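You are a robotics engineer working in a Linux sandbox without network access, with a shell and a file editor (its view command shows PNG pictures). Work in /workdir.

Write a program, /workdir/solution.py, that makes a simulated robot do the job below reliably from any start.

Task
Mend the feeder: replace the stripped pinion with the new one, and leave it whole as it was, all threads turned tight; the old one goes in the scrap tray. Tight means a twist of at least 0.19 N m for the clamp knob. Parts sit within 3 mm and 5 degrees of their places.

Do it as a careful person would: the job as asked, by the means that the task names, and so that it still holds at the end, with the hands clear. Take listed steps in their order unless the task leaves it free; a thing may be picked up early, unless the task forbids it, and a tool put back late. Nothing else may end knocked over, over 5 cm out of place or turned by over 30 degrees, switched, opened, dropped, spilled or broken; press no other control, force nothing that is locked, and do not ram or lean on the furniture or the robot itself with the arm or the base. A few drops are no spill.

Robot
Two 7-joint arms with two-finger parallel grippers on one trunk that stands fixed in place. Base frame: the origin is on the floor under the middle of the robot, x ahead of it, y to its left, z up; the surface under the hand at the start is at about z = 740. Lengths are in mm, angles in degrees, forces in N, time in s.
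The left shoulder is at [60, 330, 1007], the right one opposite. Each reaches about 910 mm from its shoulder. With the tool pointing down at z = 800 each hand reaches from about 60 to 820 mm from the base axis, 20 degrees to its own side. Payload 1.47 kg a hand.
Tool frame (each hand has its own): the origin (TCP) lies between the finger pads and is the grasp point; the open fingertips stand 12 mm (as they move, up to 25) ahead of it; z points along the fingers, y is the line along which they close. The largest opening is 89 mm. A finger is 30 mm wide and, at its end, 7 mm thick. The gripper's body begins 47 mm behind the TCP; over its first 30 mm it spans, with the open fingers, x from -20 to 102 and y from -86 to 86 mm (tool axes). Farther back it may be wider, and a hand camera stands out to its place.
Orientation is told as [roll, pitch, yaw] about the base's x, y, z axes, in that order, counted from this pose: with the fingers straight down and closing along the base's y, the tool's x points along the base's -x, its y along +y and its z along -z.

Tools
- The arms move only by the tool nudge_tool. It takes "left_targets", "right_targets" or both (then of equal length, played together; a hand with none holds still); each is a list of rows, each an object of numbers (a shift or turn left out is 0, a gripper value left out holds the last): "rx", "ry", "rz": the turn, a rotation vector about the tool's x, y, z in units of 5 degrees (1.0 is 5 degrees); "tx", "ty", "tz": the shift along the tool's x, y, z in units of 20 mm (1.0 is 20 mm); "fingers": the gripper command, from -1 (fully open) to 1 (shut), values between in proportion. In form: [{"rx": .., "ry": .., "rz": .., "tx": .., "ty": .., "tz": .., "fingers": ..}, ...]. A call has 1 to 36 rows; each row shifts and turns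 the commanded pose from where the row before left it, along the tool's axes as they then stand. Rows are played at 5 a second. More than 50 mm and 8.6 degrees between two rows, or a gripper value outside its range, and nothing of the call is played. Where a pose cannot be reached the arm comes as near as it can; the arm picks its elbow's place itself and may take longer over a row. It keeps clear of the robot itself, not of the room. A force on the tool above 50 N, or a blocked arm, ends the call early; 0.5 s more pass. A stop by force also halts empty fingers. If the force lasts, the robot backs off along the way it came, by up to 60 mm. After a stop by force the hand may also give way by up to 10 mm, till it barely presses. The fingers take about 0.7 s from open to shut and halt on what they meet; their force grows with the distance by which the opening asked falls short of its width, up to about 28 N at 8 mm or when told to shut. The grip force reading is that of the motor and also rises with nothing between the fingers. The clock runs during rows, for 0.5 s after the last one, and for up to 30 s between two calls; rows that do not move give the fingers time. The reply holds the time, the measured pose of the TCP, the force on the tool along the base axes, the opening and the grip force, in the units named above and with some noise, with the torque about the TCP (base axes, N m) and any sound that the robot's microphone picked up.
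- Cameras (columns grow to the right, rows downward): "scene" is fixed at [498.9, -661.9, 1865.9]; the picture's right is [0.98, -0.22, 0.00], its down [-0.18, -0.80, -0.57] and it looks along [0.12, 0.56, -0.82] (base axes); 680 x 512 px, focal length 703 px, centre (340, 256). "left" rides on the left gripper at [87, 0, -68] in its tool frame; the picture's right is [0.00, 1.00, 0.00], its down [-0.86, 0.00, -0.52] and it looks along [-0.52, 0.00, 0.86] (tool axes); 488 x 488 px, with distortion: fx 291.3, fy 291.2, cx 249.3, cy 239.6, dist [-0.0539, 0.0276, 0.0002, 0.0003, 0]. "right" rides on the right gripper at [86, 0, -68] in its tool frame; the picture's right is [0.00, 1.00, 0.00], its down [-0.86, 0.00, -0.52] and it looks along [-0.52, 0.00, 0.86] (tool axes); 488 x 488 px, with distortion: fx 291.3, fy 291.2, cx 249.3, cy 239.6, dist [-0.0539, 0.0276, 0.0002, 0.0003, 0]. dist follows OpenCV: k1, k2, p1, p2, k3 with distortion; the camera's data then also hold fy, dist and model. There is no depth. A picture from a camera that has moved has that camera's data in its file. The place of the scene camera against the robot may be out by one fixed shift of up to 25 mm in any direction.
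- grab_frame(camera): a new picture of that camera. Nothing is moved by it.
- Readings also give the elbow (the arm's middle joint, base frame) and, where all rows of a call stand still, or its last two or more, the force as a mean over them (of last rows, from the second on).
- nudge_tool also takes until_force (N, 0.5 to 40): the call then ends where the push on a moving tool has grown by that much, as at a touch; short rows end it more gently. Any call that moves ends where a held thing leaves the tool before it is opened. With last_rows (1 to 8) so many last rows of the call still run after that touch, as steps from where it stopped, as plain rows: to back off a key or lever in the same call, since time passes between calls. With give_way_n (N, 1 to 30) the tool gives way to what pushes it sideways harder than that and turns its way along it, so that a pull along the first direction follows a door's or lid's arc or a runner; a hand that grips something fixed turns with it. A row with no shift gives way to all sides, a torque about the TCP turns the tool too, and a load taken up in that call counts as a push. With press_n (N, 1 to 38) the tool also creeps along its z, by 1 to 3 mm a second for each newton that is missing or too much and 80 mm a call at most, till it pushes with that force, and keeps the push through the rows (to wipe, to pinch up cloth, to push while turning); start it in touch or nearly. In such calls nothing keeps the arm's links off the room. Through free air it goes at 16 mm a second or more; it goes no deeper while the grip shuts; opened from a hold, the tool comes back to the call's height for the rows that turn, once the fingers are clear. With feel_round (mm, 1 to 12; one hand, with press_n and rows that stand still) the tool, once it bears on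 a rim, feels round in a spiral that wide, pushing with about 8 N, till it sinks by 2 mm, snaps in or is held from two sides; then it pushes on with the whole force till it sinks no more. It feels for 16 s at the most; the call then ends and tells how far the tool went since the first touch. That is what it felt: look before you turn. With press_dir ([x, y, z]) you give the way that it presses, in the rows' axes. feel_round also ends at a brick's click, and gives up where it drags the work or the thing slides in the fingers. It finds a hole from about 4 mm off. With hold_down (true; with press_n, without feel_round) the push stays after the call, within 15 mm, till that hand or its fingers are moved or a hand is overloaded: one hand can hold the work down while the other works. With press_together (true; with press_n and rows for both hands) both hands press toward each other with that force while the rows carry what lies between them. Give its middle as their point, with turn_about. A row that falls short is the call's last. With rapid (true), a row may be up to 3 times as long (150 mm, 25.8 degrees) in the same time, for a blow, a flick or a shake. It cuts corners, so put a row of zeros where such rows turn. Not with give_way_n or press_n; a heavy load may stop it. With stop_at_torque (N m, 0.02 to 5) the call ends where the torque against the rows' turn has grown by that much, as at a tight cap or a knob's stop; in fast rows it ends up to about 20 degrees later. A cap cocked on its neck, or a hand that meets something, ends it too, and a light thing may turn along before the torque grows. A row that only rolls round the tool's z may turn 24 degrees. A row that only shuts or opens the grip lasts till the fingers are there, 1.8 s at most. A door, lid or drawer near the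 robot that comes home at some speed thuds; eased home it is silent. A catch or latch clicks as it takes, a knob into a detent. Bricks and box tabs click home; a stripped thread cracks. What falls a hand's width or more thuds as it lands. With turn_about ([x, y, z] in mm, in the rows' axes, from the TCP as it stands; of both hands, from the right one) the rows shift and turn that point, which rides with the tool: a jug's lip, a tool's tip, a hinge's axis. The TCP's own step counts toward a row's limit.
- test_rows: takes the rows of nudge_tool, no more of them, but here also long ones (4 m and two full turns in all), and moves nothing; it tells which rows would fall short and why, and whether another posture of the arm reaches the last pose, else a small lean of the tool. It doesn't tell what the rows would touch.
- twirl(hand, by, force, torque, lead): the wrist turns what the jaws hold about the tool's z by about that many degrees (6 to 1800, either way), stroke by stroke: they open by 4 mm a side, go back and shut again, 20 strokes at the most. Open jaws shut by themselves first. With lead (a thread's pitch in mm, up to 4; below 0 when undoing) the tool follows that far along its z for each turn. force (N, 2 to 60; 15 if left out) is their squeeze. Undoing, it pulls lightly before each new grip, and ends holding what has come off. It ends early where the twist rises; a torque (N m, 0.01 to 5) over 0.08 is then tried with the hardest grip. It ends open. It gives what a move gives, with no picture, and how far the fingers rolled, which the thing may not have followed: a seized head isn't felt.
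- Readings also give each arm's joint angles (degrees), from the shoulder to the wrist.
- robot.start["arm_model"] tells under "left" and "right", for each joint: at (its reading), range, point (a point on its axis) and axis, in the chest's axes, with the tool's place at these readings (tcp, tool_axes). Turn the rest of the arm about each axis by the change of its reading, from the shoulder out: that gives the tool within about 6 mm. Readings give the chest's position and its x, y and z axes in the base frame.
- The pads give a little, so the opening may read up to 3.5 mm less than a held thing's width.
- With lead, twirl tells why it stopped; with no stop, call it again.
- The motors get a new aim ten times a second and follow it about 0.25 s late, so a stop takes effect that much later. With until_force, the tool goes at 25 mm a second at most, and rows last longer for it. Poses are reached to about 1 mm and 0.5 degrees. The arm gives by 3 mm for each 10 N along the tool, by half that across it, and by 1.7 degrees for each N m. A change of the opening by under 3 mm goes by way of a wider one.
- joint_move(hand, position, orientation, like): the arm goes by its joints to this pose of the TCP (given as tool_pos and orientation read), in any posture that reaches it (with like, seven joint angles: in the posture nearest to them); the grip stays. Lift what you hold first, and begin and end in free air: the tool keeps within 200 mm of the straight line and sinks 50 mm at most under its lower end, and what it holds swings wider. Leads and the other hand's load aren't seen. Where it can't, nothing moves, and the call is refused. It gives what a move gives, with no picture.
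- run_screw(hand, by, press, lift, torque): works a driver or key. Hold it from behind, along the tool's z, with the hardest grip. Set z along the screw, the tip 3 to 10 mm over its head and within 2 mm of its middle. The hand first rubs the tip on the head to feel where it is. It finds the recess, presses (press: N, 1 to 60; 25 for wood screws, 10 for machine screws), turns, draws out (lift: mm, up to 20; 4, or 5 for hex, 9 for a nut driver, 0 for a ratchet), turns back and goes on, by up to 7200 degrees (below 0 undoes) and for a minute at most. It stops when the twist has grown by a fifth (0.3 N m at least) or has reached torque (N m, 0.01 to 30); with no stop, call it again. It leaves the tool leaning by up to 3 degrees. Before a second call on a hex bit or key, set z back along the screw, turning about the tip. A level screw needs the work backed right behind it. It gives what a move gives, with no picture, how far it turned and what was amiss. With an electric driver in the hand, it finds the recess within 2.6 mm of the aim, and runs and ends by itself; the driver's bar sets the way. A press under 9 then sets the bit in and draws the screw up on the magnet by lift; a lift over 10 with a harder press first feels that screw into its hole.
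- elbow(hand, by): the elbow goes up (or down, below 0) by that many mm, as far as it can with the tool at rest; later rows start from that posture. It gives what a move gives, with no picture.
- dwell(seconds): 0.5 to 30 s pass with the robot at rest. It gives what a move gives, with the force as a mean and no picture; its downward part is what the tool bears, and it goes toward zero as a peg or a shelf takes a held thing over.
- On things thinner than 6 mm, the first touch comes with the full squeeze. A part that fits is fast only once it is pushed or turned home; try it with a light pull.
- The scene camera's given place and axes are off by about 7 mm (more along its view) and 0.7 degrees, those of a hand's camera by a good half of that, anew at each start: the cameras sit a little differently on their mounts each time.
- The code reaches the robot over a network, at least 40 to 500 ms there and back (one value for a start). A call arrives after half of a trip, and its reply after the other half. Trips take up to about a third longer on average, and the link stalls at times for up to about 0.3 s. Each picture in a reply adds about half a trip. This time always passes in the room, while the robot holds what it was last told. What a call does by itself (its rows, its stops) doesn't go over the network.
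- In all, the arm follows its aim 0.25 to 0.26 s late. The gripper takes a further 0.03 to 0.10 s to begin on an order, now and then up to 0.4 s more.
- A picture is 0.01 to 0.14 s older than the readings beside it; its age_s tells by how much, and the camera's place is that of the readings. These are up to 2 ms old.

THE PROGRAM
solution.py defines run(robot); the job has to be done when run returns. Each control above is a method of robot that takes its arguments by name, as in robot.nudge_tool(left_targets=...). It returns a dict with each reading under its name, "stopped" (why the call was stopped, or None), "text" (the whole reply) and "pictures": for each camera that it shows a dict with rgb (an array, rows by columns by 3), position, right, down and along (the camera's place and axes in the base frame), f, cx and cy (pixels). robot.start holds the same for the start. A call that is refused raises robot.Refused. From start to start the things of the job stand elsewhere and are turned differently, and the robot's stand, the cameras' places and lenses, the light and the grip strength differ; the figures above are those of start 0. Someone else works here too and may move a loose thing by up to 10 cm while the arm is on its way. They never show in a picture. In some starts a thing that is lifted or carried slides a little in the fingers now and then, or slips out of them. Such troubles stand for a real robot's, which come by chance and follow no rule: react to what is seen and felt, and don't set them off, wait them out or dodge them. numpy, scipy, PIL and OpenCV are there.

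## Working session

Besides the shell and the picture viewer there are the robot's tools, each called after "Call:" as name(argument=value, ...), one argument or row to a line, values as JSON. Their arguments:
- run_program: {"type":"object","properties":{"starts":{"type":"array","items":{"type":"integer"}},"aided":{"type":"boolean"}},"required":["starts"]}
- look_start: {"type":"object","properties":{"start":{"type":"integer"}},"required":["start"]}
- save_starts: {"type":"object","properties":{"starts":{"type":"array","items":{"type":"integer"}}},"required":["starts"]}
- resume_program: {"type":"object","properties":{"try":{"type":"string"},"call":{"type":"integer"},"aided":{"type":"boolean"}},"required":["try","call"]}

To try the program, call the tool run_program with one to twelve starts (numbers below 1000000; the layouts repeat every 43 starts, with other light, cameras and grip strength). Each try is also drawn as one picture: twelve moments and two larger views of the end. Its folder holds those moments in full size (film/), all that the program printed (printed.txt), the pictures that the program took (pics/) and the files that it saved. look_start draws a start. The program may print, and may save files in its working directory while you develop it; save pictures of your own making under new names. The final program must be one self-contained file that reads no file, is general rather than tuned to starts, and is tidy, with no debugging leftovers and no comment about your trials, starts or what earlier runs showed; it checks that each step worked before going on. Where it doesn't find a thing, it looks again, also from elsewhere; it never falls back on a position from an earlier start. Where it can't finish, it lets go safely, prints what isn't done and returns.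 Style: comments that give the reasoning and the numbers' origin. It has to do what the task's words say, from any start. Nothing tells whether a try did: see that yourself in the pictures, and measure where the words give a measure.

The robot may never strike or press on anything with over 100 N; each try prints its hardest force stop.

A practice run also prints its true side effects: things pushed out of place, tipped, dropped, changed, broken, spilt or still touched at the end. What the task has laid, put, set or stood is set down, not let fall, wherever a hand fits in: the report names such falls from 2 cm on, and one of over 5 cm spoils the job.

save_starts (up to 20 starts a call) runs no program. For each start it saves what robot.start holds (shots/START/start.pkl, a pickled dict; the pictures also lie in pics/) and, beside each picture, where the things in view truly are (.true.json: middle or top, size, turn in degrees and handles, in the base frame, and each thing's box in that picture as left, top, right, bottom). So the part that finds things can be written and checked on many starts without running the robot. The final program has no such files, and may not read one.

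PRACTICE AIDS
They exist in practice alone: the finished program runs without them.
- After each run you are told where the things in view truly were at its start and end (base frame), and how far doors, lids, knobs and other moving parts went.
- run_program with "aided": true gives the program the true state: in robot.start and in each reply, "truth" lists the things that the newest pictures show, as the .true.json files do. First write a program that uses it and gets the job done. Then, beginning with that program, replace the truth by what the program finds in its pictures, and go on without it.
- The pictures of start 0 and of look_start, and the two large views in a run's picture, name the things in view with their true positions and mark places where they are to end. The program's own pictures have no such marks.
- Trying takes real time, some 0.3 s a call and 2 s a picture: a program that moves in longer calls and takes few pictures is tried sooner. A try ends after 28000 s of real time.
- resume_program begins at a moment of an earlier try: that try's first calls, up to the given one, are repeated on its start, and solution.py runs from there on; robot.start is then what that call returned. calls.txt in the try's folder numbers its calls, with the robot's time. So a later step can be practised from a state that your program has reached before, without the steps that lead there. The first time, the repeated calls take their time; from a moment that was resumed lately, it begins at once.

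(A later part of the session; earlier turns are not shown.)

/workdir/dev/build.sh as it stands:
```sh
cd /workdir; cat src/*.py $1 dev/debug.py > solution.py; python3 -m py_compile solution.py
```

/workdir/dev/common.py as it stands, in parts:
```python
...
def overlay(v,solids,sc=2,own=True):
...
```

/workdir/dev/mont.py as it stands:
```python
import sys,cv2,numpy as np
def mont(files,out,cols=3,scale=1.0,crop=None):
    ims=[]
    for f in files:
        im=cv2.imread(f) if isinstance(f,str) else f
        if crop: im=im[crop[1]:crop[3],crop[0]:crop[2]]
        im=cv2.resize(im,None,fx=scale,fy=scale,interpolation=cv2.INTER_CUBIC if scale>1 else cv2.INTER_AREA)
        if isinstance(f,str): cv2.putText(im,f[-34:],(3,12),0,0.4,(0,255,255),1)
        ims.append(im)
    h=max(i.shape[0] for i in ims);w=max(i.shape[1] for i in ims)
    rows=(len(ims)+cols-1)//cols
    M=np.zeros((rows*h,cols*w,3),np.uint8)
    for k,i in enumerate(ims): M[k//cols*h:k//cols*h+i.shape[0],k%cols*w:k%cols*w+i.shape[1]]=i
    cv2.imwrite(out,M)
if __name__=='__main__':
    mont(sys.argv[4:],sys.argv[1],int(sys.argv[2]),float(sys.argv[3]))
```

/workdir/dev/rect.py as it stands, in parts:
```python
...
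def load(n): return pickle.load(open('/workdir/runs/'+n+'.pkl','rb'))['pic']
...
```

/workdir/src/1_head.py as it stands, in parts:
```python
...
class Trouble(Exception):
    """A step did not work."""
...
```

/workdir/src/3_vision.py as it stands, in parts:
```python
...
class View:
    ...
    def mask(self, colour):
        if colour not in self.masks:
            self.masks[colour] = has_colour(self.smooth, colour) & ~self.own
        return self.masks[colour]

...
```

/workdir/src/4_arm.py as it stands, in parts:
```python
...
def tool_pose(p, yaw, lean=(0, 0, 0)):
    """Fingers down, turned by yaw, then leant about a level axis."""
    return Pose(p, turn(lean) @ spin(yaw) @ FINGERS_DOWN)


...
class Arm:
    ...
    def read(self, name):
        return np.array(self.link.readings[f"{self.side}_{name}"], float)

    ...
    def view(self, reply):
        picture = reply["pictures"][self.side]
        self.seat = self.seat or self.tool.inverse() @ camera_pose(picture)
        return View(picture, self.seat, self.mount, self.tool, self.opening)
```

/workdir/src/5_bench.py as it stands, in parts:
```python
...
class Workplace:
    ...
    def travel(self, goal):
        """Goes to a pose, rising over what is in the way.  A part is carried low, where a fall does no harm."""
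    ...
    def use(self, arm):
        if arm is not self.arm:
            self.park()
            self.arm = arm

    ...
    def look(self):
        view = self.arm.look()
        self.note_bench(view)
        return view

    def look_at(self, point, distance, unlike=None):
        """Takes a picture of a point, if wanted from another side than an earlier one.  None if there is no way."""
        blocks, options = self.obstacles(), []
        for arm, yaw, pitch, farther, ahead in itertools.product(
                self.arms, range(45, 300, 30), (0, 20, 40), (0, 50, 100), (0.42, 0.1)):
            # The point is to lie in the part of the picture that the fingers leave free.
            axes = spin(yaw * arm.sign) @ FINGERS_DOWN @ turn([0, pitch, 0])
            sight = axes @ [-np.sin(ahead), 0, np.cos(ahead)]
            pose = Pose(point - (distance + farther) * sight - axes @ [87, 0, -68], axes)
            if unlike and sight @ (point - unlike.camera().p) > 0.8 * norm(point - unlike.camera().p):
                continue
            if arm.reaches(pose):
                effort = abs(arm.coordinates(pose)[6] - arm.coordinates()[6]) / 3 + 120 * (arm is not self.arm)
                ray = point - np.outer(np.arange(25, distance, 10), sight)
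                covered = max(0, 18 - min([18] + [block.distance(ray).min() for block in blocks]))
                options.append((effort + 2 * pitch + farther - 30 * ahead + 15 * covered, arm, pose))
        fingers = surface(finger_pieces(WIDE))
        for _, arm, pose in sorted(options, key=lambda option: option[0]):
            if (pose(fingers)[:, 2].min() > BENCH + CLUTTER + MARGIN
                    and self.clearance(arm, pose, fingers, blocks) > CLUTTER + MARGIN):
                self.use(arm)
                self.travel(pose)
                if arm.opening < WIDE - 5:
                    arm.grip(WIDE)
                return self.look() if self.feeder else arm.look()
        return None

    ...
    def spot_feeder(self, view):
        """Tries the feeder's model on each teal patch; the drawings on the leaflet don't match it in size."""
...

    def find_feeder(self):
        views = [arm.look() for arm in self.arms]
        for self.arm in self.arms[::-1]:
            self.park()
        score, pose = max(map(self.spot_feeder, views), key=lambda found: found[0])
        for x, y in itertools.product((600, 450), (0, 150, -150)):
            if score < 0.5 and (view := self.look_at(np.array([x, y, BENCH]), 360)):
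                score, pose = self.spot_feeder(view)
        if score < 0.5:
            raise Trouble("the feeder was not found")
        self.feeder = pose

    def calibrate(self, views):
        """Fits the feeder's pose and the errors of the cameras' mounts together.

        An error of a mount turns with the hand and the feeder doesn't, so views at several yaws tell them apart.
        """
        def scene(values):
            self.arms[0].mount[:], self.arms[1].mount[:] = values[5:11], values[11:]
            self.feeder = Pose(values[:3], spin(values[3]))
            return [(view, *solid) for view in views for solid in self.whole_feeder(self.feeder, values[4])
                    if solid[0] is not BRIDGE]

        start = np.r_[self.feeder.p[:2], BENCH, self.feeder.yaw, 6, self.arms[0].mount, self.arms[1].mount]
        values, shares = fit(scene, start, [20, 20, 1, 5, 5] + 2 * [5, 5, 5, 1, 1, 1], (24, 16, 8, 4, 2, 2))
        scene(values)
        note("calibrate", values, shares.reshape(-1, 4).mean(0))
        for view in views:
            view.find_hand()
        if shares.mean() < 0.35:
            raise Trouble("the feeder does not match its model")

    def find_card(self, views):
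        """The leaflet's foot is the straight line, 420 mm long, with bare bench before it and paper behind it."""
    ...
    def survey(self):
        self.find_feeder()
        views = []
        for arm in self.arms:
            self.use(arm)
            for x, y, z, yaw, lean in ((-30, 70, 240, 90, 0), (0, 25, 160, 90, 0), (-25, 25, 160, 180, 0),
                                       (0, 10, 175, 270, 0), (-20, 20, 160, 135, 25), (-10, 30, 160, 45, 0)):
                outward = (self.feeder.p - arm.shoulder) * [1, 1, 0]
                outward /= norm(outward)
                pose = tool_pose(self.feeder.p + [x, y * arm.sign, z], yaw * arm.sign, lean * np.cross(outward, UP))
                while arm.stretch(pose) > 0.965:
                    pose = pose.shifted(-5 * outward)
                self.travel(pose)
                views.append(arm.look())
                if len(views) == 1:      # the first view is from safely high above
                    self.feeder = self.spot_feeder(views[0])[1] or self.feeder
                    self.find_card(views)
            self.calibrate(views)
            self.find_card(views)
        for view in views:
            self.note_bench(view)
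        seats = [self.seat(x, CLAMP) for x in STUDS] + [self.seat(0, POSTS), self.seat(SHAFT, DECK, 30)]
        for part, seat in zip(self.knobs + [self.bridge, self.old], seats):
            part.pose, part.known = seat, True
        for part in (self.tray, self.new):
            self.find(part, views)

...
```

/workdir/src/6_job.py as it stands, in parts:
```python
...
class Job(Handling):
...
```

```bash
        others = [piece for other in self.placed(part) if other.colour == part.colour for piece in other.solid()]
        if part is self.old:      # brass can pass for beige
            others.append(self.seat(AXLE, 0)(prism(circle(36), DECK, 70)))
        found = []
        for patch in blobs(view.mask(part.colour) & ~view.draw(others, margin=2)):
            pixel, camera = pixels_of(patch).mean(0), view.camera()
            place = view.on_level(pixel, BENCH + DECK + 15)
            if (abs(self.feeder.inverse()(place)[:2]) > (85, 45)).any():
                place = view.on_level(pixel, BENCH + 12)
            area = np.count_nonzero(patch) * (camera.inverse()(place)[2] / view.focal[0]) ** 2
            printed = self.card and Block(self.card, CARD).distance(np.linspace(camera.p, place, 60)).min() < 0
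            if 0.2 < area / part.size[:2].prod() < 2.2 and not printed and place[0] > 300 and abs(place[1]) < 600:
                found.append((place, patch))
        return sorted(found, key=lambda sighting: norm(sighting[0] - near))

    def examine(self, part, place):
        """Looks closely, from two sides, at what may be the part.  Tells whether it is."""
        views, patches = [], []
        for _ in range(2):
            view = self.look_at(place, 140 + part.size[0], unlike=views[0] if views else None)
            found = self.sightings(part, view, place) if view else []
            if not found or norm((found[0][0] - place)[:2]) > 60:
                return False
            place = found[0][0]
            views.append(view)
            patches.append(found[0][1])
        pose = recognise(part, views, patches)
        if pose:
            part.pose = with_bore_aligned(pose, views) if part.pieces is PINION and pose.tilt < 8 else pose
            part.known = True
            audit("found", part)
        return part.known

    def find(self, part, views=()):
        """Finds a part: in the pictures given, then where it last was, then ever farther from there."""
        part.known = False
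        last = np.r_[(part.pose or self.feeder).p[:2], BENCH]
        spots = ([self.feeder([x, y, 0]) for x, y in ((0, 70), (0, -70), (110, 0), (-110, 0))]
                 + [np.array([x, y, BENCH]) for x in (400, 580, 760) for y in range(-400, 401, 200)])
        spots = [last] + sorted(spots, key=lambda spot: norm(spot - last))
        tried = []
        for view in itertools.chain(views, (self.look_at(spot, 300) for spot in spots)):
            for place, _ in self.sightings(part, view, last) if view else []:
                if sum(norm(place - other) < 30 for other in tried) < 2:
                    tried.append(place)
                    if self.examine(part, place):
                        return
        raise Trouble(f"the {part.name} was not found")

    def confirm(self, part, view):
        """Checks in one picture that a part is where it is thought to be, and corrects that a little."""
        pose, share = refine(part, part.pose, [view], (3, 3, 0, 0, 0, 5))
        note("confirm", part.name, view.name, round(share, 2), pose.p - part.pose.p)
        part.known = share > 0.45 and norm(pose.p - part.pose.p) < 6
        if part.known:
            part.pose = pose
        audit("confirmed", part)
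        return part.known


E
cat > src/6_job.py <<'E'
# ---------------------------------------------------------------- handling

HOVER = 45.0      # from this far above its grip the camera sees a part past the fingertips
PLAY = 13.0       # the fingers open by this much more than a part's width


class Handling(Workplace):
    """Taking parts, carrying them and setting them down."""

    def free_spots(self, part, near):
        """Places on the bench with room round them for the fingers, in easy reach of both arms; nearest first."""
        room = cv2.distanceTransform(np.pad(self.bare, 1).astype(np.uint8), cv2.DIST_L2, 5)[1:-1, 1:-1] * CELL
        for block in self.obstacles(part):
            room = np.minimum(room, block.distance(GRID + 5 * UP))
        reach = np.max([norm((GRID - arm.shoulder)[..., :2]) for arm in self.arms], axis=0)
        cramped = np.maximum(0, part.size[0] / 2 + 40 - room)
        cost = norm((GRID - near)[..., :2]) + 8 * cramped + 6 * np.maximum(0, reach - 660)
        cost[room < 30] = np.inf
        spots = []
        while len(spots) < 6 and np.isfinite(cost.min()):
            spots.append(GRID.reshape(-1, 3)[cost.argmin()])
            cost[norm(GRID - spots[-1]) < 35] = np.inf
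        return spots, room

    def bench_goals(self, part):
        """A function that lists, for given axes of the part, poses on the bench that differ from them in yaw."""
        spots, room = self.free_spots(part, part.pose.p)

        def goals(axes):
            for rank, spot in enumerate(spots):
                for yaw in range(0, 360, 30):
                    pose = part.resting(spot, spin(yaw) @ axes)
                    cells = (pose(part.points) - GRID[0, 0])[None, :, 1::-1] / CELL
                    gap = sample(np.float32(room), cells).min()
                    if gap > 12:
                        yield 25 * rank + 4 * max(0, 35 - gap), pose
        return goals

    def usable(self, arm, pose, width, blocks):
        """The room that the open hand has on its way straight down to a pose; below 0 if it can't get there."""
        if not (arm.reaches(pose) and arm.reaches(pose.at_height(max(pose.p[2] + 20, BENCH + 130)))):
            return -1
        fingers = surface(finger_pieces(width + PLAY))
        return min(self.clearance(arm, pose.raised(up), fingers, blocks) for up in (0, 20, 45, 80)) - 1.5

    def plan(self, part, grips, goals):
        """Chooses arm, grip and goal for moving a part.  None if no grip serves at both ends.

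        grips lists (cost, yaw, pitch, aside); goals(yaw) lists (cost, pose of the part).
        """
        blocks, best = self.obstacles(part), (np.inf, None)

        def strain(arm, pose):
            return 600 * max(0, arm.stretch(pose) - 0.88)

        for cost, yaw, pitch, aside in sorted(grips):
            if cost >= best[0]:
                break
            tool, width = part.grip(yaw, pitch, aside)
            grip = part.pose.inverse() @ tool
            for arm in self.arms:
                gap = self.usable(arm, tool, width, blocks)
                wound = arm.coordinates(tool)[6]
                base = (cost + strain(arm, tool) + 20 * max(0, 5 - gap) + 20 * (arm is not self.arm)
                        + abs(abs(wound) - 120) / 10)
                if gap < 0 or base >= best[0]:
                    continue
                ends = [(base + extra + strain(arm, goal @ grip) + abs(arm.coordinates(goal @ grip)[6] - wound) / 5, goal)
                        for extra, goal in goals(arm, grip, yaw)]
                for total, goal in sorted(ends, key=lambda end: end[0]):
                    if total < best[0] and (gap := self.usable(arm, goal @ grip, width, blocks)) >= 0:
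                        total += 20 * max(0, 5 - gap)
                        if total < best[0]:
                            best = (total, (arm, grip, width, goal))
        if best[1]: note("plan", part.name, round(best[0]), best[1][0].side, best[1][0].coordinates(part.pose @ best[1][1]), best[1][0].coordinates(best[1][3] @ best[1][1]))
        return best[1]

    @staticmethod
    def any_grips(part):
        """Straight grips first; leaning ones reach farther, shifted ones get at a part beside a wall."""
        return [(4 * abs(pitch) + 8 * abs(aside) + 60 * (part.pose.tilt > 8 and k > 1 and part.pose.tilt < 172), yaw, pitch, aside)
                for k, yaw in enumerate(part.grip_yaws())
                for pitch, aside in [(0, 0), (0, 8), (0, -8), (-15, 0), (25, 10)] + [(p, 0) for p in range(10, 51, 10)]]

    def lower(self, pose):
        """Brings the open fingers down round a part, ready to stop at a touch."""
        arm = self.arm
        for stage, within in ((pose.raised(16), 1.2), (pose, 0.6)):
            if arm.move(stage, step=5, until_force=6):
                raise Trouble("the fingers met something on their way down")
            arm.settle(stage, within)

    def take(self, part, arm, grip, width):
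        self.use(arm)
        self.travel(self.above(part.pose @ grip))
        arm.grip(width + PLAY)
        view = self.look()
        if part.bottom() < BENCH + 1 and not self.confirm(part, view):
            raise Trouble(f"the {part.name} is no longer where it was")
        self.lower(part.pose @ grip)
        arm.grip(0)
        self.hold(part)
        if not -5 < arm.opening - width < 3:
            raise Trouble(f"the grip on the {part.name} reads {arm.opening} mm, not {width:.0f}")
        self.lift()

    def above(self, pose):
        """The pose raised for a look, as far as the arm reaches."""
        return next((pose.raised(up) for up in np.arange(HOVER, 20, -5) if self.arm.reaches(pose.raised(up))), pose.raised(20))

    def hold(self, part):
        self.held, self.in_hand = part, self.arm.tool.inverse() @ part.pose
        self.in_hand.p[1] -= self.in_hand(part.middle)[1]      # the fingers have centred it

    def lift(self):
        """Draws the held part straight up, clear of any stud or shaft, without forcing it."""
        top = self.arm.tool.raised(28)
        for _ in range(4):
            if self.arm.move(self.arm.tool.at_height(top.p[2]), step=4, until_force=12, give_way_n=3) in (None, "out of reach"):
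                return
        raise Trouble(f"the {self.held.name} does not come free")

    def carry(self, goal):
        """Brings the held part over its goal and sees how it now sits in the fingers."""
        part, arm = self.held, self.arm
        self.travel(self.above(goal @ self.in_hand.inverse()))
        view = self.look()
        pose, share = refine(part, arm.tool @ self.in_hand, [view], (3, 0, 3, 0, 3, 10), axes=arm.tool.R)
        audit_hand(self, view, pose, share)
        return view

    def release(self):
        part, arm = self.held, self.arm
        part.pose, self.held = arm.tool @ self.in_hand, None
        arm.grip(min(arm.opening + PLAY, WIDE))
        arm.move(arm.tool.raised(15), step=5)
        arm.move(self.above(arm.tool.raised(-15)))

    def set_down(self, goal):
        """Lowers the held part till it bears, and only then lets go."""
        part, arm = self.held, self.arm
        target = goal @ self.in_hand.inverse()
        touched = (arm.move(target.raised(9), step=5, until_force=3.5)
                   or arm.move(target.raised(-9), step=1.5, until_force=3))
        gap = arm.tool.p[2] - target.p[2]
        note("set down", part.name, round(gap, 1))
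        if not touched or gap > 14:
            raise Trouble(f"the {part.name} did not come to rest where it should")
        self.release()
        part.pose = part.resting(part.pose(part.middle), goal.R, part.bottom(goal))
        part.known = abs(gap) < 2.5 and self.confirm(part, self.look())

    def shift(self, part, plan):
        if not plan:
            raise Trouble(f"the hands can't get at the {part.name}")
        *how, goal = plan
        self.take(part, *how)
        self.carry(goal)
        self.set_down(goal)

    def set_aside(self, part):
        """Moves a part, the same way up, to open bench."""
        goals = self.bench_goals(part)
        axes = part.pose.R
        if not part.round:      # lay it level
            axes = turn(np.degrees(np.arcsin(axes[2, 0])) * spin(part.pose.yaw)[:, 1]) @ axes

        def handy(arm, grip, yaw):
            """One that lies on its side is best left with its top towards the robot, for righting."""
            lying = part.round and 8 < part.pose.tilt < 172
            return [(cost + 3 * lying * abs(heading(-pose.R[:, 2])), pose) for cost, pose in goals(axes)]

        self.shift(part, self.plan(part, self.any_grips(part), handy))

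    def righting(self, part):
        """A plan that tips a fallen part by one face towards upright; it drops through the last few degrees itself.

        About the line of closing, the bench lets the hand swing from 52 degrees on
        one side to 28 on the camera's; across that line, by 58 degrees.
        """
        goals, pose = self.bench_goals(part), part.pose
        swing = min(pose.tilt, 80) if part.round else 58 if pose.tilt > 135 else 40
        yaws = part.grip_yaws()[:1 if part.round and pose.tilt < 172 else None]

        def tipped(arm, grip, yaw):
            axis = -spin(yaw)[:, 1] if part.round else spin(yaw)[:, 0]
            if pose.tilt < 172 and np.cross(pose.R[:, 2], UP) @ axis < 0:
                axis = -axis
            return goals(turn(swing * axis) @ pose.R)

        return self.plan(part, [(abs(wrap(yaw - 180)), yaw, max(0, swing - 28) * part.round, 0) for yaw in yaws], tipped)

    def recover(self):
        """Gets the hand free and empty after a step has failed."""
        arm, part = self.arm, self.held
        if part:
            part.pose, part.known = arm.tool @ self.in_hand, False
        if part and arm.opening > 4:
            self.lift()
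            grip, blocks = self.in_hand.inverse(), self.obstacles()
            goals = [(cost + abs(arm.coordinates(goal @ grip)[6] - arm.coordinates()[6]) / 5, goal)
                     for cost, goal in self.bench_goals(part)(part.pose.R)]
            for _, goal in sorted(goals, key=lambda option: option[0]):
                if self.usable(arm, goal @ grip, arm.opening, blocks) >= 0:
                    self.carry(goal)
                    self.set_down(goal)
                    part.known = False
                    return
            raise Trouble(f"there is no room to set the {part.name} down")
        self.held = None
        arm.move(arm.tool.raised(40), step=5, until_force=15)
        arm.rest(2)       # what has fallen comes to rest

    def persist(self, step, *arguments):
        """Repeats a step till it says that it is done, clearing up after each mishap."""
        mishaps, unsettled = [], False
        for _ in range(30):
            try:
                if unsettled:
                    self.recover()
                    unsettled = False
                if step(*arguments):
                    return
            except Trouble as trouble:
                print(f"Trying again: {trouble}.")
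                mishaps.append(str(trouble))
                unsettled = True
                if len(mishaps) > 9 or sum("not found" in mishap for mishap in mishaps) > 1:
                    raise
        raise Trouble("it did not come to an end")


# ---------------------------------------------------------------- the job

PITCH = 1.0       # of the M6 studs
TIGHT = 0.33      # N m: well over the 0.19 asked for, as the wrist's reading is good to about 0.05
KNOB_GRIP = CLAMP + 11 + TIP     # height of the TCP at which the turning fingertips pass 2 mm over the bridge's ribs


class Job(Handling):
    def on_feeder(self, part):
        return Block(self.feeder, box((-85, 85), (-48, 48), (35, 150))).distance(part.pose(part.points)).min() < 0

    def seated(self, part, seat, view):
        """Whether a part sits on its seat.  Its stud or shaft leaves it only the height to be wrong in."""
        pose, share = refine(part, seat, [view], (0, 0, 5, 0, 0, 5))
        note("seated", part.name, view.name, round(share, 2), pose.p - seat.p)
        part.pose, part.known = seat, share > 0.35 and abs(pose.p[2] - seat.p[2]) < 2.2
        audit("seated", part)
        return part.known

    def reach_knob(self, x):
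        """Puts the open fingers of the nearer hand round the knob on a stud."""
        place = self.feeder([x, 0, KNOB_GRIP])
        self.use(min(self.arms, key=lambda arm: arm.stretch(tool_pose(place, 0)) - 0.02 * (arm is self.arm)))
        pose = tool_pose(place, 120 * self.arm.sign)
        self.travel(self.above(pose))
        self.arm.grip(26 + PLAY)
        self.lower(pose)

    def twirl(self, x, by, **options):
        """Centres the hand on a stud again and turns the knob.  Tells why the turning stopped."""
        arm = self.arm
        arm.settle(tool_pose(self.feeder([x, 0, KNOB_GRIP + max(0, by / 360 * PITCH - 0.5)]), arm.coordinates()[6]), 0.6)
        reply = self.link.call("twirl", hand=arm.side, by=by, force=30, lead=float(np.sign(by) * PITCH), **options)
        note("twirl", by, reply["stopped"], reply.get("fingers rolled"), arm.tool.p)
        return reply["stopped"] or ""

    def unscrew(self, knob, x):
        """Turns a knob off its stud, some 6.5 turns, and sets it on the bench."""
        self.reach_knob(x)
        for _ in range(6):
            stop = self.twirl(x, -850)
            if "come off" in stop:
                break
            if "hold nothing" in stop:
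                knob.known = False
                raise Trouble("the clamp knob is not on its stud")
        else:
            raise Trouble("the clamp knob does not come off")
        arm = self.arm
        arm.grip(0)
        knob.pose = Pose(arm.tool([0, 0, TIP + 6]), spin(arm.tool.yaw))
        self.hold(knob)
        self.lift()
        self.put_by()

    def remove(self, part):
        """Gets a knob or the bridge off the feeder."""
        if not part.known:
            self.find(part)
        if not self.on_feeder(part):
            return True
        studs = [x for x in STUDS if part in self.knobs and norm(part.pose.p - self.seat(x, CLAMP + 3).p) < 6]
        if studs:
            self.unscrew(part, studs[0])
        else:
            self.set_aside(part)
        return False

    def scrap(self):
        """Gets the old pinion into the tray."""
        old, tray = self.old, self.tray
        for part in (tray, old):
            if not part.known:
                self.find(part)
        if (abs(tray.pose.inverse()(old.pose(old.middle))) < (45, 40, 25)).all():
            return True
        goals = [(0, old.resting(tray.pose.p, spin(yaw) @ old.pose.R, BENCH + 4)) for yaw in range(0, 360, 30)]
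        plan = self.plan(old, [grip for grip in self.any_grips(old) if grip[2] <= 20], lambda *_: goals)
        if not plan:      # no one arm reaches both: hand it over by way of the bench
            self.set_aside(old)
            return False
        *how, goal = plan
        self.take(old, *how)
        if not self.confirm(tray, self.carry(goal)):
            raise Trouble("the scrap tray is no longer where it was")
        self.set_down(goal)
        return False

    def fetch(self, part, seat, yaws=(0, 360)):
        """Brings a part over its seat in a straight grip, and gives the seat turned to suit that grip.

        Where the part first has to be righted or moved into the open, does one such move and gives None.
        """
        if not part.known:
            self.find(part)
        on_bench = abs(part.bottom() - BENCH) < 1.5
        if on_bench and part.pose.tilt <= 8:
            def goals(arm, grip, yaw):
                ends = [(arm.coordinates(goal @ grip)[6], goal) for goal in part.alike(seat)]
                # A knob needs the wrist wound back, ready for its first turn.
                return [(0, goal) for wound, goal in ends if part not in self.knobs or wound > 170 * arm.sign + 85]

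            plan = self.plan(part, [(0, yaw, 0, 0) for yaw in part.grip_yaws()], goals)
            if plan:
                *how, goal = plan
                self.take(part, *how)
                self.carry(goal)
                return goal
        elif on_bench and (plan := self.righting(part)):
            self.shift(part, plan)
            part.known = False
            return None
        self.set_aside(part)
        return None

    def offer(self, target, height):
        """Holds the part just over the tips that are to enter it, at a height over its seat."""
        if self.arm.move(target.raised(height + 4), step=4, until_force=4):
            raise Trouble(f"the {self.held.name} met something above its seat")
        self.arm.settle(target.raised(height + 2.5), 0.4)

    def sink(self, target, force=10):
        """Lowers the part, letting the studs guide it.  Gives the height over its seat at which it stops."""
        arm = self.arm
        arm.move(arm.tool.at_height(target.p[2] - 4), step=1.5, until_force=force, give_way_n=2)
        note("sink", arm.tool.p - target.p, arm.read("contact_force"))
        return arm.tool.p[2] - target.p[2]

    def feel_round(self):
        stop = self.arm.play([{}] * 3, press_n=8, feel_round=4)
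        note("feel", stop, self.arm.tool.p)

    def install(self, part, seat, depth):
        """Puts the new pinion or the bridge on; depth is the way from the tips of shaft or studs to the seat."""
        if not part.known:
            self.find(part)
        if norm(part.pose.p - seat.p) < 2.5 and part.pose.tilt < 5:
            return True
        goal = self.fetch(part, seat)
        if not goal:
            return False
        arm, target = self.arm, goal @ self.in_hand.inverse()
        self.offer(target, depth)
        height = self.sink(target)
        if height > depth - 4:
            self.feel_round()
            height = self.sink(target)
        # Past the shaft's round tip, the hexagon and then the teeth may have to be turned into line.
        for angle in (0, 4, -4, 10, -10, 17, -17, 24, 30, 36) if part.round else (0, 0):
            if not 2.5 < height <= depth - 4:
                break
            arm.move((goal @ Pose(R=spin(angle)) @ self.in_hand.inverse()).raised(height + 2), step=2)
            height = self.sink(target)
        if height > 2.5:
            raise Trouble(f"the {part.name} stops {height:.0f} mm above its seat")
        self.release()
        return self.seated(part, Pose(seat.p, spin(part.pose.yaw)), self.look())

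    def start_thread(self, goal):
        """Sets the held knob on its stud, gives it its first turn without letting go, and tries it with a pull."""
        arm, target = self.arm, goal @ self.in_hand.inverse()
        self.offer(target, 1)
        self.sink(target, 5)
        self.feel_round()
        knob = Pose((arm.tool @ self.in_hand).p, goal.R)
        arm.move(*[knob @ Pose(R=spin(-angle)) @ self.in_hand.inverse() for angle in np.arange(7.5, 211, 7.5)],
                 press_n=5, give_way_n=3)
        note("first turn", arm.tool.p - target.p, arm.coordinates(), arm.read("contact_force"))
        turned = arm.tool
        arm.move(turned.raised(6), step=1, until_force=10)
        pull = -arm.rest()[2]
        note("pull", pull, arm.tool.p - turned.p)
        if pull < 2 and arm.tool.p[2] - turned.p[2] > 3:
            raise Trouble("the clamp knob's thread did not take")
        arm.move(arm.tool.raised(-0.3 * pull), step=1)      # the arm gives 0.3 mm for each newton
        self.held.pose, self.held = goal, None
        arm.grip(26 + PLAY)

    def screw_on(self, knob, x):
        if not knob.known:
            self.find(knob)
        seat = self.seat(x, CLAMP)
        if norm(knob.pose.p - seat.raised(3).p) < 6 and knob.pose.tilt < 15:
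            self.reach_knob(x)
        elif goal := self.fetch(knob, seat.raised(6)):
            self.start_thread(goal)
        else:
            return False
        for _ in range(8):
            stop = self.twirl(x, 540, torque=TIGHT)
            if stop:
                break
        self.arm.grip(26 + PLAY)
        self.arm.move(self.above(self.arm.tool), step=10)
        if not self.seated(knob, seat, self.look()) or "rose to the torque" not in stop:
            raise Trouble(f"the clamp knob is not tight on the bridge ({stop or 'it turns freely'})")
        return True

    def steps(self):
        yield "finding the feeder, the new pinion and the tray", self.survey
        yield "taking the first knob off", lambda: self.persist(self.remove, self.knobs[1])
        yield "taking the second knob off", lambda: self.persist(self.remove, self.knobs[0])
        yield "taking the bridge off", lambda: self.persist(self.remove, self.bridge)
        yield "putting the old pinion in the tray", lambda: self.persist(self.scrap)
        yield "fitting the new pinion", lambda: self.persist(self.install, self.new, self.seat(SHAFT, DECK, 30), 24)
        yield "putting the bridge back", lambda: self.persist(self.install, self.bridge, self.seat(0, POSTS), 14)
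        yield "tightening the first knob", lambda: self.persist(self.screw_on, self.knobs[0], STUDS[0])
        yield "tightening the second knob", lambda: self.persist(self.screw_on, self.knobs[1], STUDS[1])


def run(robot):
    job = Job(robot)
    steps = list(job.steps())
    try:
        while steps:
            note("STEP", steps[0][0])
            steps[0][1]()
            steps.pop(0)
        print("The feeder is mended.")
    except Trouble as trouble:
        print(f"Stopped because {trouble}. Not done: {'; '.join(name for name, _ in steps)}.")
    try:
        if steps:
            job.recover()
        job.park()
    except Trouble as trouble:
        print(f"The hand is not clear: {trouble}.")
E
python3 - <<'E'
s=open('/workdir/src/6_job.py').read()
i=s.index("            grip, blocks = self.in_hand.inverse(), self.obstacles()");j=s.index("        self.held = None\n        arm.move(arm.tool.raised(40)")
s=s[:i]+'''            self.put_by()
            part.known = False
            return
'''+s[j:]
s=s.replace('''    def recover(self):''','''    def put_by(self):
        """Sets the held part on open bench, as it is held."""
        arm, part, grip, blocks = self.arm, self.held, self.in_hand.inverse(), self.obstacles()
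        goals = [(cost + abs(arm.coordinates(goal @ grip)[6] - arm.coordinates()[6]) / 5, goal)
                 for cost, goal in self.bench_goals(part)(part.pose.R)]
        for _, goal in sorted(goals, key=lambda option: option[0]):
            if self.usable(arm, goal @ grip, arm.opening, blocks) >= 0:
                self.carry(goal)
                return self.set_down(goal)
        raise Trouble(f"there is no room to set the {part.name} down")

    def recover(self):''')
open('/workdir/src/6_job.py','w').write(s)
s=open('/workdir/dev/debug.py').read()
s=s.replace("_call = Link.call","""def _true(part, pose):
    c = pose(part.middle); T = tru(part.name)
    if not T: return 'no truth', c, round(pose.yaw), round(pose.tilt)
    t = min(T, key=lambda t: norm(c - t[0]))
    return 'true', t, 'err', np.round(c - t[0], 1), 'yaw', round(wrap(pose.yaw - t[1] + (90 if part.period == 60 else 0), part.period), 1), 'tilt', round(pose.tilt, 1)
def audit(what, part): note('  ', what, part.name, *_true(part, part.pose))
def audit_hand(job, view, pose, share):
    h = job.arm.tool.inverse() @ pose; m = job.held.middle
    note('   in hand', view.name, job.held.name, 'open', job.arm.opening, 'share', round(share, 2), 'moved', h(m) - job.in_hand(m), turn_of(h.R @ job.in_hand.R.T), '| prior', *_true(job.held, job.arm.tool @ job.in_hand), '| fit', *_true(job.held, pose)[2:])
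_call = Link.call""")
s=s.replace("linewidth=200)","linewidth=200, legacy='1.25')")
open('/workdir/dev/debug.py','w').write(s)
E
echo "def audit(*a): pass" >> dev/common.py
sh dev/build.sh; cd dev; cat > t8.py <<'E'
from common import *
import time
class R: pass
bad=0
def note(*a): pass
import common;common.note=note
for s in range(43):
    r=R();r.start=pickle.load(open(f'../shots/{s}/start.pkl','rb'))
    j=Job(r);import json
    T=[t for c in('scene','left','right') for t in json.load(open(f'../shots/{s}/pics/000_{c}.true.json'))['things'] if t['name']=='gear bridge'][0]['centre']
    o=[];t=time.time()
    for a in j.arms:
        v=a.view(r.start);v.name='';sc,p=j.spot_feeder(v);o.append('%.2f %s %s'%(sc,p and np.round((p.p-T)[:2]),p and round(p.yaw)))
    print(s,*o,round(time.time()-t,1),sep=' | ')
print(len(HAND),len(surface(finger_pieces(40))))
E
python3 t8.py
```

```text
0 | 0.28 [-3. 41.] 93 | 0.40 [-0. 28.] 97 | 0.1
1 | 0.77 [-3. -4.] 91 | 0.70 [-6. -4.] 90 | 0.1
2 | 0.75 [-8. -1.] 89 | 0.70 [-1. 11.] 89 | 0.1
3 | 0.72 [-5.  6.] 91 | 0.64 [-4.  2.] 90 | 0.1
4 | 0.81 [ 0. -7.] 90 | 0.46 [ -6. -55.] -91 | 0.1
5 | 0.68 [2. 8.] 90 | 0.43 [ -0. -31.] -91 | 0.1
6 | 0.40 [ 4. 29.] 92 | 0.47 [ -9. -47.] -91 | 0.1
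7 | 0.73 [-10.  10.] 90 | 0.67 [-9. -2.] 91 | 0.1
8 | 0.69 [ 1. -2.] 88 | 0.30 [-14.  24.] 89 | 0.1
9 | 0.30 [ 4. 39.] 95 | 0.42 [  3. -37.] -91 | 0.1
10 | 0.41 [ 0. 23.] 92 | 0.43 [ 2. 23.] 89 | 0.1
11 | 0.49 [-2. 13.] 91 | 0.38 [ -6. -39.] -91 | 0.1
12 | 0.75 [-3. -1.] 91 | 0.47 [ -0. -43.] -94 | 0.1
13 | 0.70 [-2. -2.] 91 | 0.67 [-12.  -7.] 90 | 0.1
14 | 0.78 [-5. -8.] 89 | 0.34 [ -9. -45.] -93 | 0.1
15 | 0.32 [ -8. -31.] -80 | 0.31 [ -3. -44.] -91 | 0.1
16 | 0.76 [-1.  5.] 91 | 0.54 [-6. 12.] 94 | 0.1
17 | 0.35 [ 5. 32.] 93 | 0.63 [-1.  1.] 90 | 0.1
18 | 0.33 [ -8. -36.] -106 | 0.52 [-5. -7.] 89 | 0.1
19 | 0.67 [-9.  7.] 90 | 0.40 [ -3. -37.] -91 | 0.1
20 | 0.76 [-2. -2.] 90 | 0.39 [157. -24.] -124 | 0.1
21 | 0.41 [ -3. -27.] -89 | 0.63 [-8. -2.] 91 | 0.1
22 | 0.36 [-8. 70.] 94 | 0.54 [-3. -8.] 88 | 0.1
23 | 0.76 [-11.  -8.] 90 | 0.75 [0. 3.] 90 | 0.1
24 | 0.67 [-2.  6.] 91 | 0.37 [-1. 21.] 89 | 0.1
25 | 0.77 [ -6. -12.] 90 | 0.73 [-5.  5.] 89 | 0.1
26 | 0.63 [-0. -2.] 91 | 0.33 [ -4. -44.] -90 | 0.1
27 | 0.74 [-13.   1.] 90 | 0.41 [ -8. -34.] -91 | 0.1
28 | 0.40 [ 4. 22.] 91 | 0.45 [-10. -43.] -91 | 0.1
29 | 0.55 [ -1. -20.] -93 | 0.73 [-2. -6.] 90 | 0.1
30 | 0.46 [-0. 17.] 90 | 0.80 [-4.  0.] 90 | 0.1
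31 | 0.47 [-7. 24.] 91 | 0.24 [-13.  24.] 89 | 0.1
32 | 0.75 [-4.  6.] 90 | 0.49 [-5. 42.] 89 | 0.1
33 | 0.39 [ 6. 24.] 91 | 0.76 [ 2. -5.] 91 | 0.1
34 | 0.36 [ 3. 35.] 94 | 0.36 [ -7. -39.] -90 | 0.2
35 | 0.39 [ 4. 25.] 94 | 0.44 [  5. -32.] -90 | 0.1
36 | 0.71 [-8. -3.] 90 | 0.67 [ 0. -4.] 91 | 0.1
37 | 0.58 [ 4. 22.] 91 | 0.60 [-2. -2.] 90 | 0.1
38 | 0.53 [ 1. 14.] 92 | 0.73 [-11. -12.] 91 | 0.1
39 | 0.52 [-5. 14.] 91 | 0.22 [-24.  50.] -141 | 0.1
40 | 0.61 [-1.  2.] 89 | 0.67 [-11.   4.] 90 | 0.1
41 | 0.35 [ 0. 32.] 91 | 0.71 [-8.  2.] 90 | 0.2
42 | 0.43 [-4. 17.] 91 | 0.40 [ -4. -36.] -91 | 0.1
1113 426
```

```bash
cd /workdir/dev; cat > t9.py <<'E'
from common import *
class R: pass
ims=[];ms=[]
for s,k in ((0,0),(0,1),(9,0),(15,1)):
    r=R();r.start=pickle.load(open(f'../shots/{s}/start.pkl','rb'))
    v=Job(r).arms[k].view(r.start);ims.append(overlay(v,[],1));ms.append(labels(v))
mont(ims+ms,'m1.png',4)
E
cat >> common.py <<'E'
def labels(v):
    im=np.full(v.shape+(3,),(255,0,255),np.uint8)
    for c,b in dict(bench=(160,140,120),paper=(255,255,255),brass=(0,200,200),beige=(150,200,220),green=(0,130,0),teal=(255,200,0),orange=(0,130,255),red=(0,0,220),black=(0,0,0)).items(): im[v.mask(c)]=b
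    im[v.own]=70
    return im
E
python3 t9.py
```

```text
(no output)
```

View /workdir/dev/m1.png

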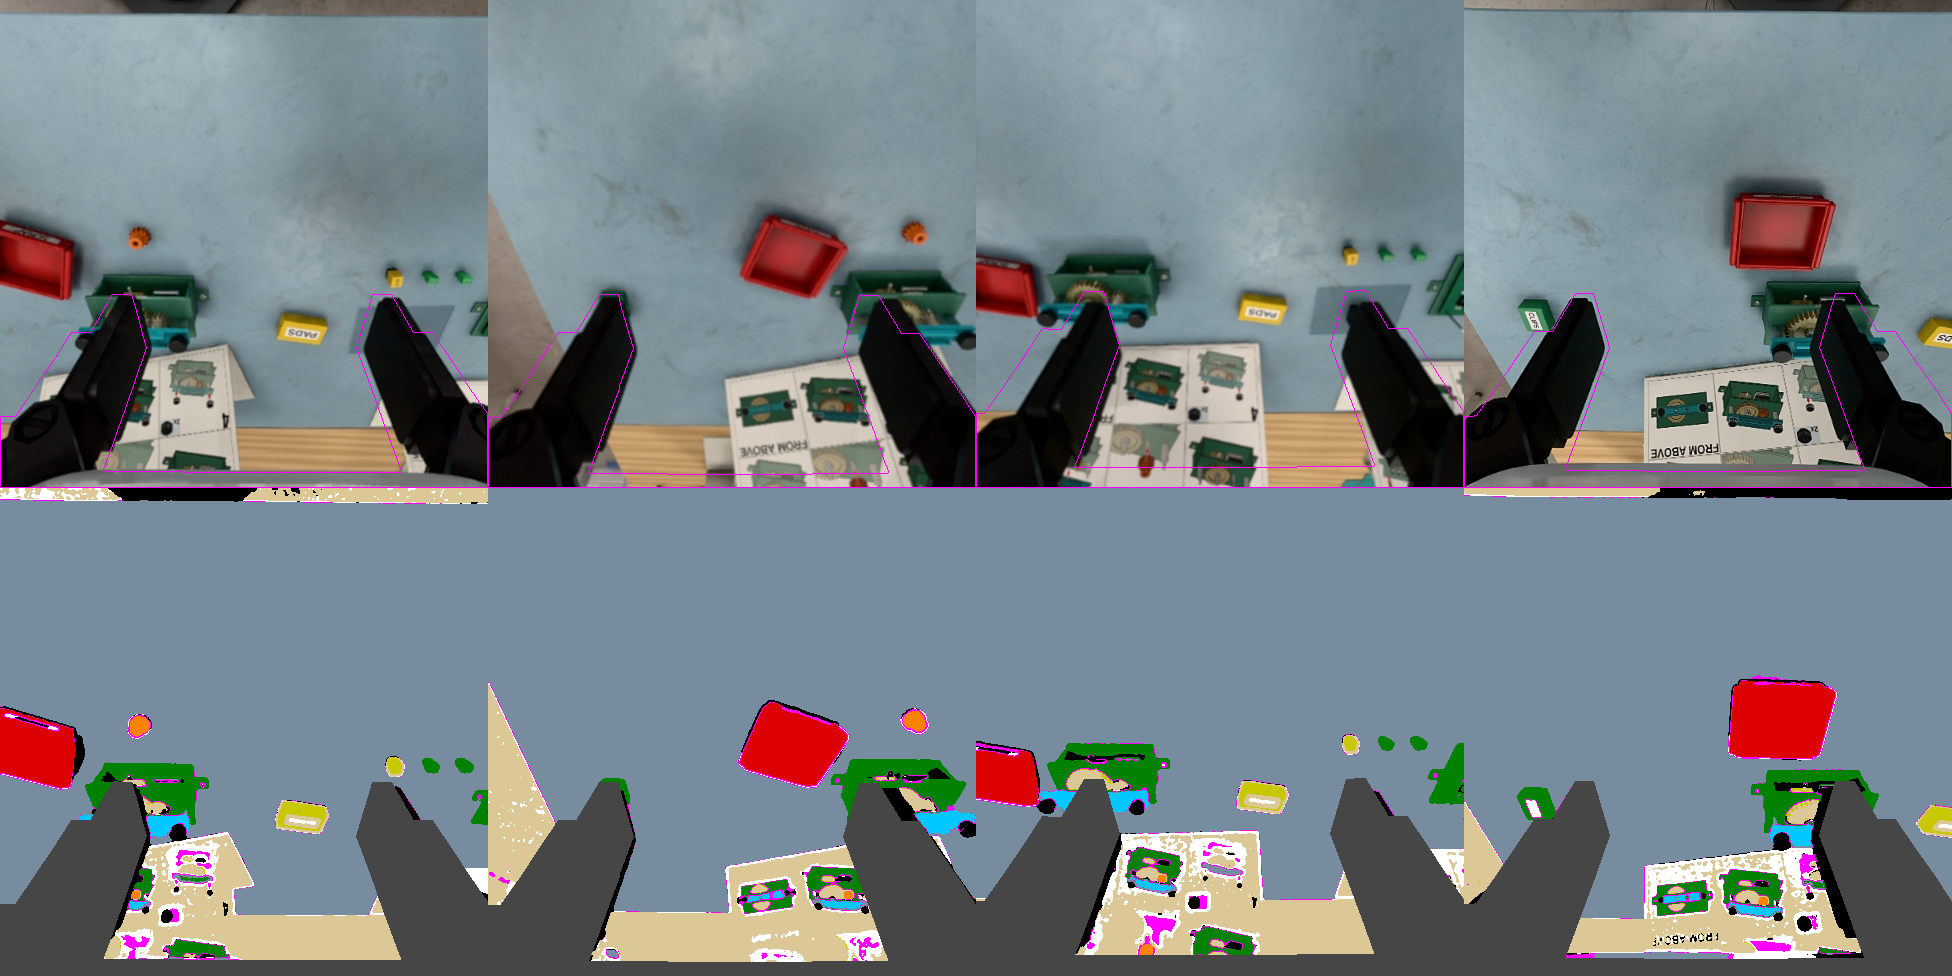

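```bash
cd /workdir && python3 - <<'E'
s=open('src/5_bench.py').read()
i=s.index("    def find_feeder");j=s.index("    def calibrate")
s=s[:i]+'''    def find_feeder(self):
        """Searches the bench from a height that clears everything on it.  Gives the picture that shows the feeder."""
        self.arm = self.arms[1]
        for x, y in ((590, 0), (620, 200), (620, -200), (440, 150), (440, -150)):
            self.use(self.arms[y < 0])
            self.travel(tool_pose([x, y, 1035], 180 * self.arm.sign))
            view = self.arm.look()
            score, pose = self.spot_feeder(view)
            if score > 0.55:
                self.feeder = pose
                return view
        raise Trouble("the feeder was not found")

'''+s[j:]
s=s.replace('''        self.find_feeder()
        views = []
''','''        views = [self.find_feeder()]
        self.find_card(views)
''').replace('''                if len(views) == 1:      # the first view is from safely high above
                    self.feeder = self.spot_feeder(views[0])[1] or self.feeder
                    self.find_card(views)
''','').replace("return self.look() if self.feeder else arm.look()","return self.look()")
open('src/5_bench.py','w').write(s)
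E
sh dev/build.sh
```

```text
(no output)
```

Call:
run_program(
  starts=[1,5,7],
  aided=true,
)

```text
start 1: the program ran to its end; ended at 1179 s after 445 calls; force stops 0; side effects: none; picture: runs/014_start1/film.png
truly, at the start (base frame, mm): new pinion middle [702.0, 166.0, 753.0], turned 166.0 degrees; gear bridge middle [605.0, 0.0, 836.0], turned -90.0 degrees; clamp knob middle [605.0, 66.0, 843.0], turned -90.0 degrees; clamp knob middle [605.0, -66.0, 843.0], turned -90.0 degrees; stripped pinion middle [605.0, 30.0, 811.0], turned -90.0 degrees; scrap tray top [528.0, -205.0, 744.0], turned -83.0 degrees; yellow relay middle [555.0, 395.0, 753.0], turned -84.0 degrees; scrap tray middle [528.0, -205.0, 755.0], turned -83.0 degrees; pad packet middle [675.0, 260.0, 751.0], turned -100.0 degrees; terminal block middle [555.0, 455.0, 751.0], turned -94.0 degrees
truly, at the end (base frame, mm): new pinion middle [702.0, 166.0, 753.0], turned 166.0 degrees; gear bridge middle [434.0, 39.0, 748.0], turned -90.0 degrees; clamp knob middle [524.0, 131.0, 748.0], turned -105.0 degrees; clamp knob middle [501.0, -64.0, 748.0], turned -25.0 degrees; stripped pinion middle [530.0, -202.0, 757.0], turned -90.0 degrees; yellow relay middle [555.0, 395.0, 753.0], turned -84.0 degrees; terminal block middle [555.0, 455.0, 751.0], turned -94.0 degrees; terminal block middle [555.0, 510.0, 751.0], turned -85.0 degrees; scrap tray middle [528.0, -205.0, 755.0], turned -83.0 degrees; clip packet middle [635.0, -460.0, 751.0], turned -1.0 degrees
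Trying again: the scrap tray is no longer where it was.
Trying again: the stripped pinion was not found.
Trying again: the stripped pinion was not found.
Stopped because the stripped pinion was not found. Not done: putting the old pinion in the tray; fitting the new pinion; putting the bridge back; tightening the first knob; tightening the second knob.

start 5: the program ran to its end; ended at 216 s after 118 calls; force stops 0; side effects: none; picture: runs/014_start5/film.png
truly, at the start (base frame, mm): new pinion middle [782.0, 30.0, 753.0], turned 51.0 degrees; gear bridge middle [655.0, -50.0, 836.0], turned -90.0 degrees; clamp knob middle [655.0, 16.0, 843.0], turned -90.0 degrees; clamp knob middle [655.0, -116.0, 843.0], turned -90.0 degrees; stripped pinion middle [655.0, -20.0, 811.0], turned -90.0 degrees; scrap tray top [548.0, -148.0, 744.0], turned -78.0 degrees; scrap tray middle [548.0, -148.0, 755.0], turned -78.0 degrees
truly, at the end (base frame, mm): new pinion middle [782.0, 30.0, 753.0], turned 51.0 degrees; gear bridge middle [655.0, -50.0, 836.0], turned -90.0 degrees; clamp knob middle [655.0, 16.0, 843.0], turned -90.0 degrees; clamp knob middle [655.0, -116.0, 843.0], turned -90.0 degrees; stripped pinion middle [655.0, -20.0, 811.0], turned -90.0 degrees; scrap tray top [548.0, -148.0, 744.0], turned -78.0 degrees; terminal block middle [605.0, 405.0, 751.0], turned -94.0 degrees; yellow relay middle [605.0, 345.0, 753.0], turned -84.0 degrees; terminal block middle [605.0, 460.0, 751.0], turned -85.0 degrees; scrap tray middle [548.0, -148.0, 755.0], turned -78.0 degrees
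Stopped because the new pinion was not found. Not done: finding the feeder, the new pinion and the tray; taking the first knob off; taking the second knob off; taking the bridge off; putting the old pinion in the tray; fitting the new pinion; putting the bridge back; tightening the first knob; tightening the second knob.

start 7: the program ran to its end; ended at 1226 s after 341 calls; force stops 0; side effects: none; picture: runs/014_start7/film.png
truly, at the start (base frame, mm): new pinion middle [437.0, -86.0, 753.0], turned 99.0 degrees; gear bridge middle [605.0, -50.0, 836.0], turned -90.0 degrees; clamp knob middle [605.0, 16.0, 843.0], turned -90.0 degrees; clamp knob middle [605.0, -116.0, 843.0], turned -90.0 degrees; stripped pinion middle [605.0, -20.0, 811.0], turned -90.0 degrees; scrap tray top [543.0, -251.0, 744.0], turned -73.0 degrees; scrap tray middle [543.0, -251.0, 755.0], turned -73.0 degrees; leaflet middle [772.0, -118.0, 873.0], turned -87.0 degrees; clip packet middle [635.0, -510.0, 751.0], turned -1.0 degrees
truly, at the end (base frame, mm): new pinion middle [605.0, -20.0, 811.0], turned 90.0 degrees; gear bridge middle [606.0, -49.0, 836.0], turned -90.0 degrees; clamp knob middle [605.0, 16.0, 843.0], turned -128.0 degrees; clamp knob middle [605.0, -116.0, 843.0], turned -58.0 degrees; stripped pinion middle [546.0, -250.0, 757.0], turned -91.0 degrees; terminal block middle [555.0, 405.0, 751.0], turned -94.0 degrees; yellow relay middle [555.0, 345.0, 753.0], turned -84.0 degrees; scrap tray middle [543.0, -251.0, 755.0], turned -73.0 degrees; clip packet middle [635.0, -510.0, 751.0], turned -1.0 degrees
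Trying again: a part slipped out of the fingers.
Trying again: the scrap tray is no longer where it was.
The feeder is mended.
```

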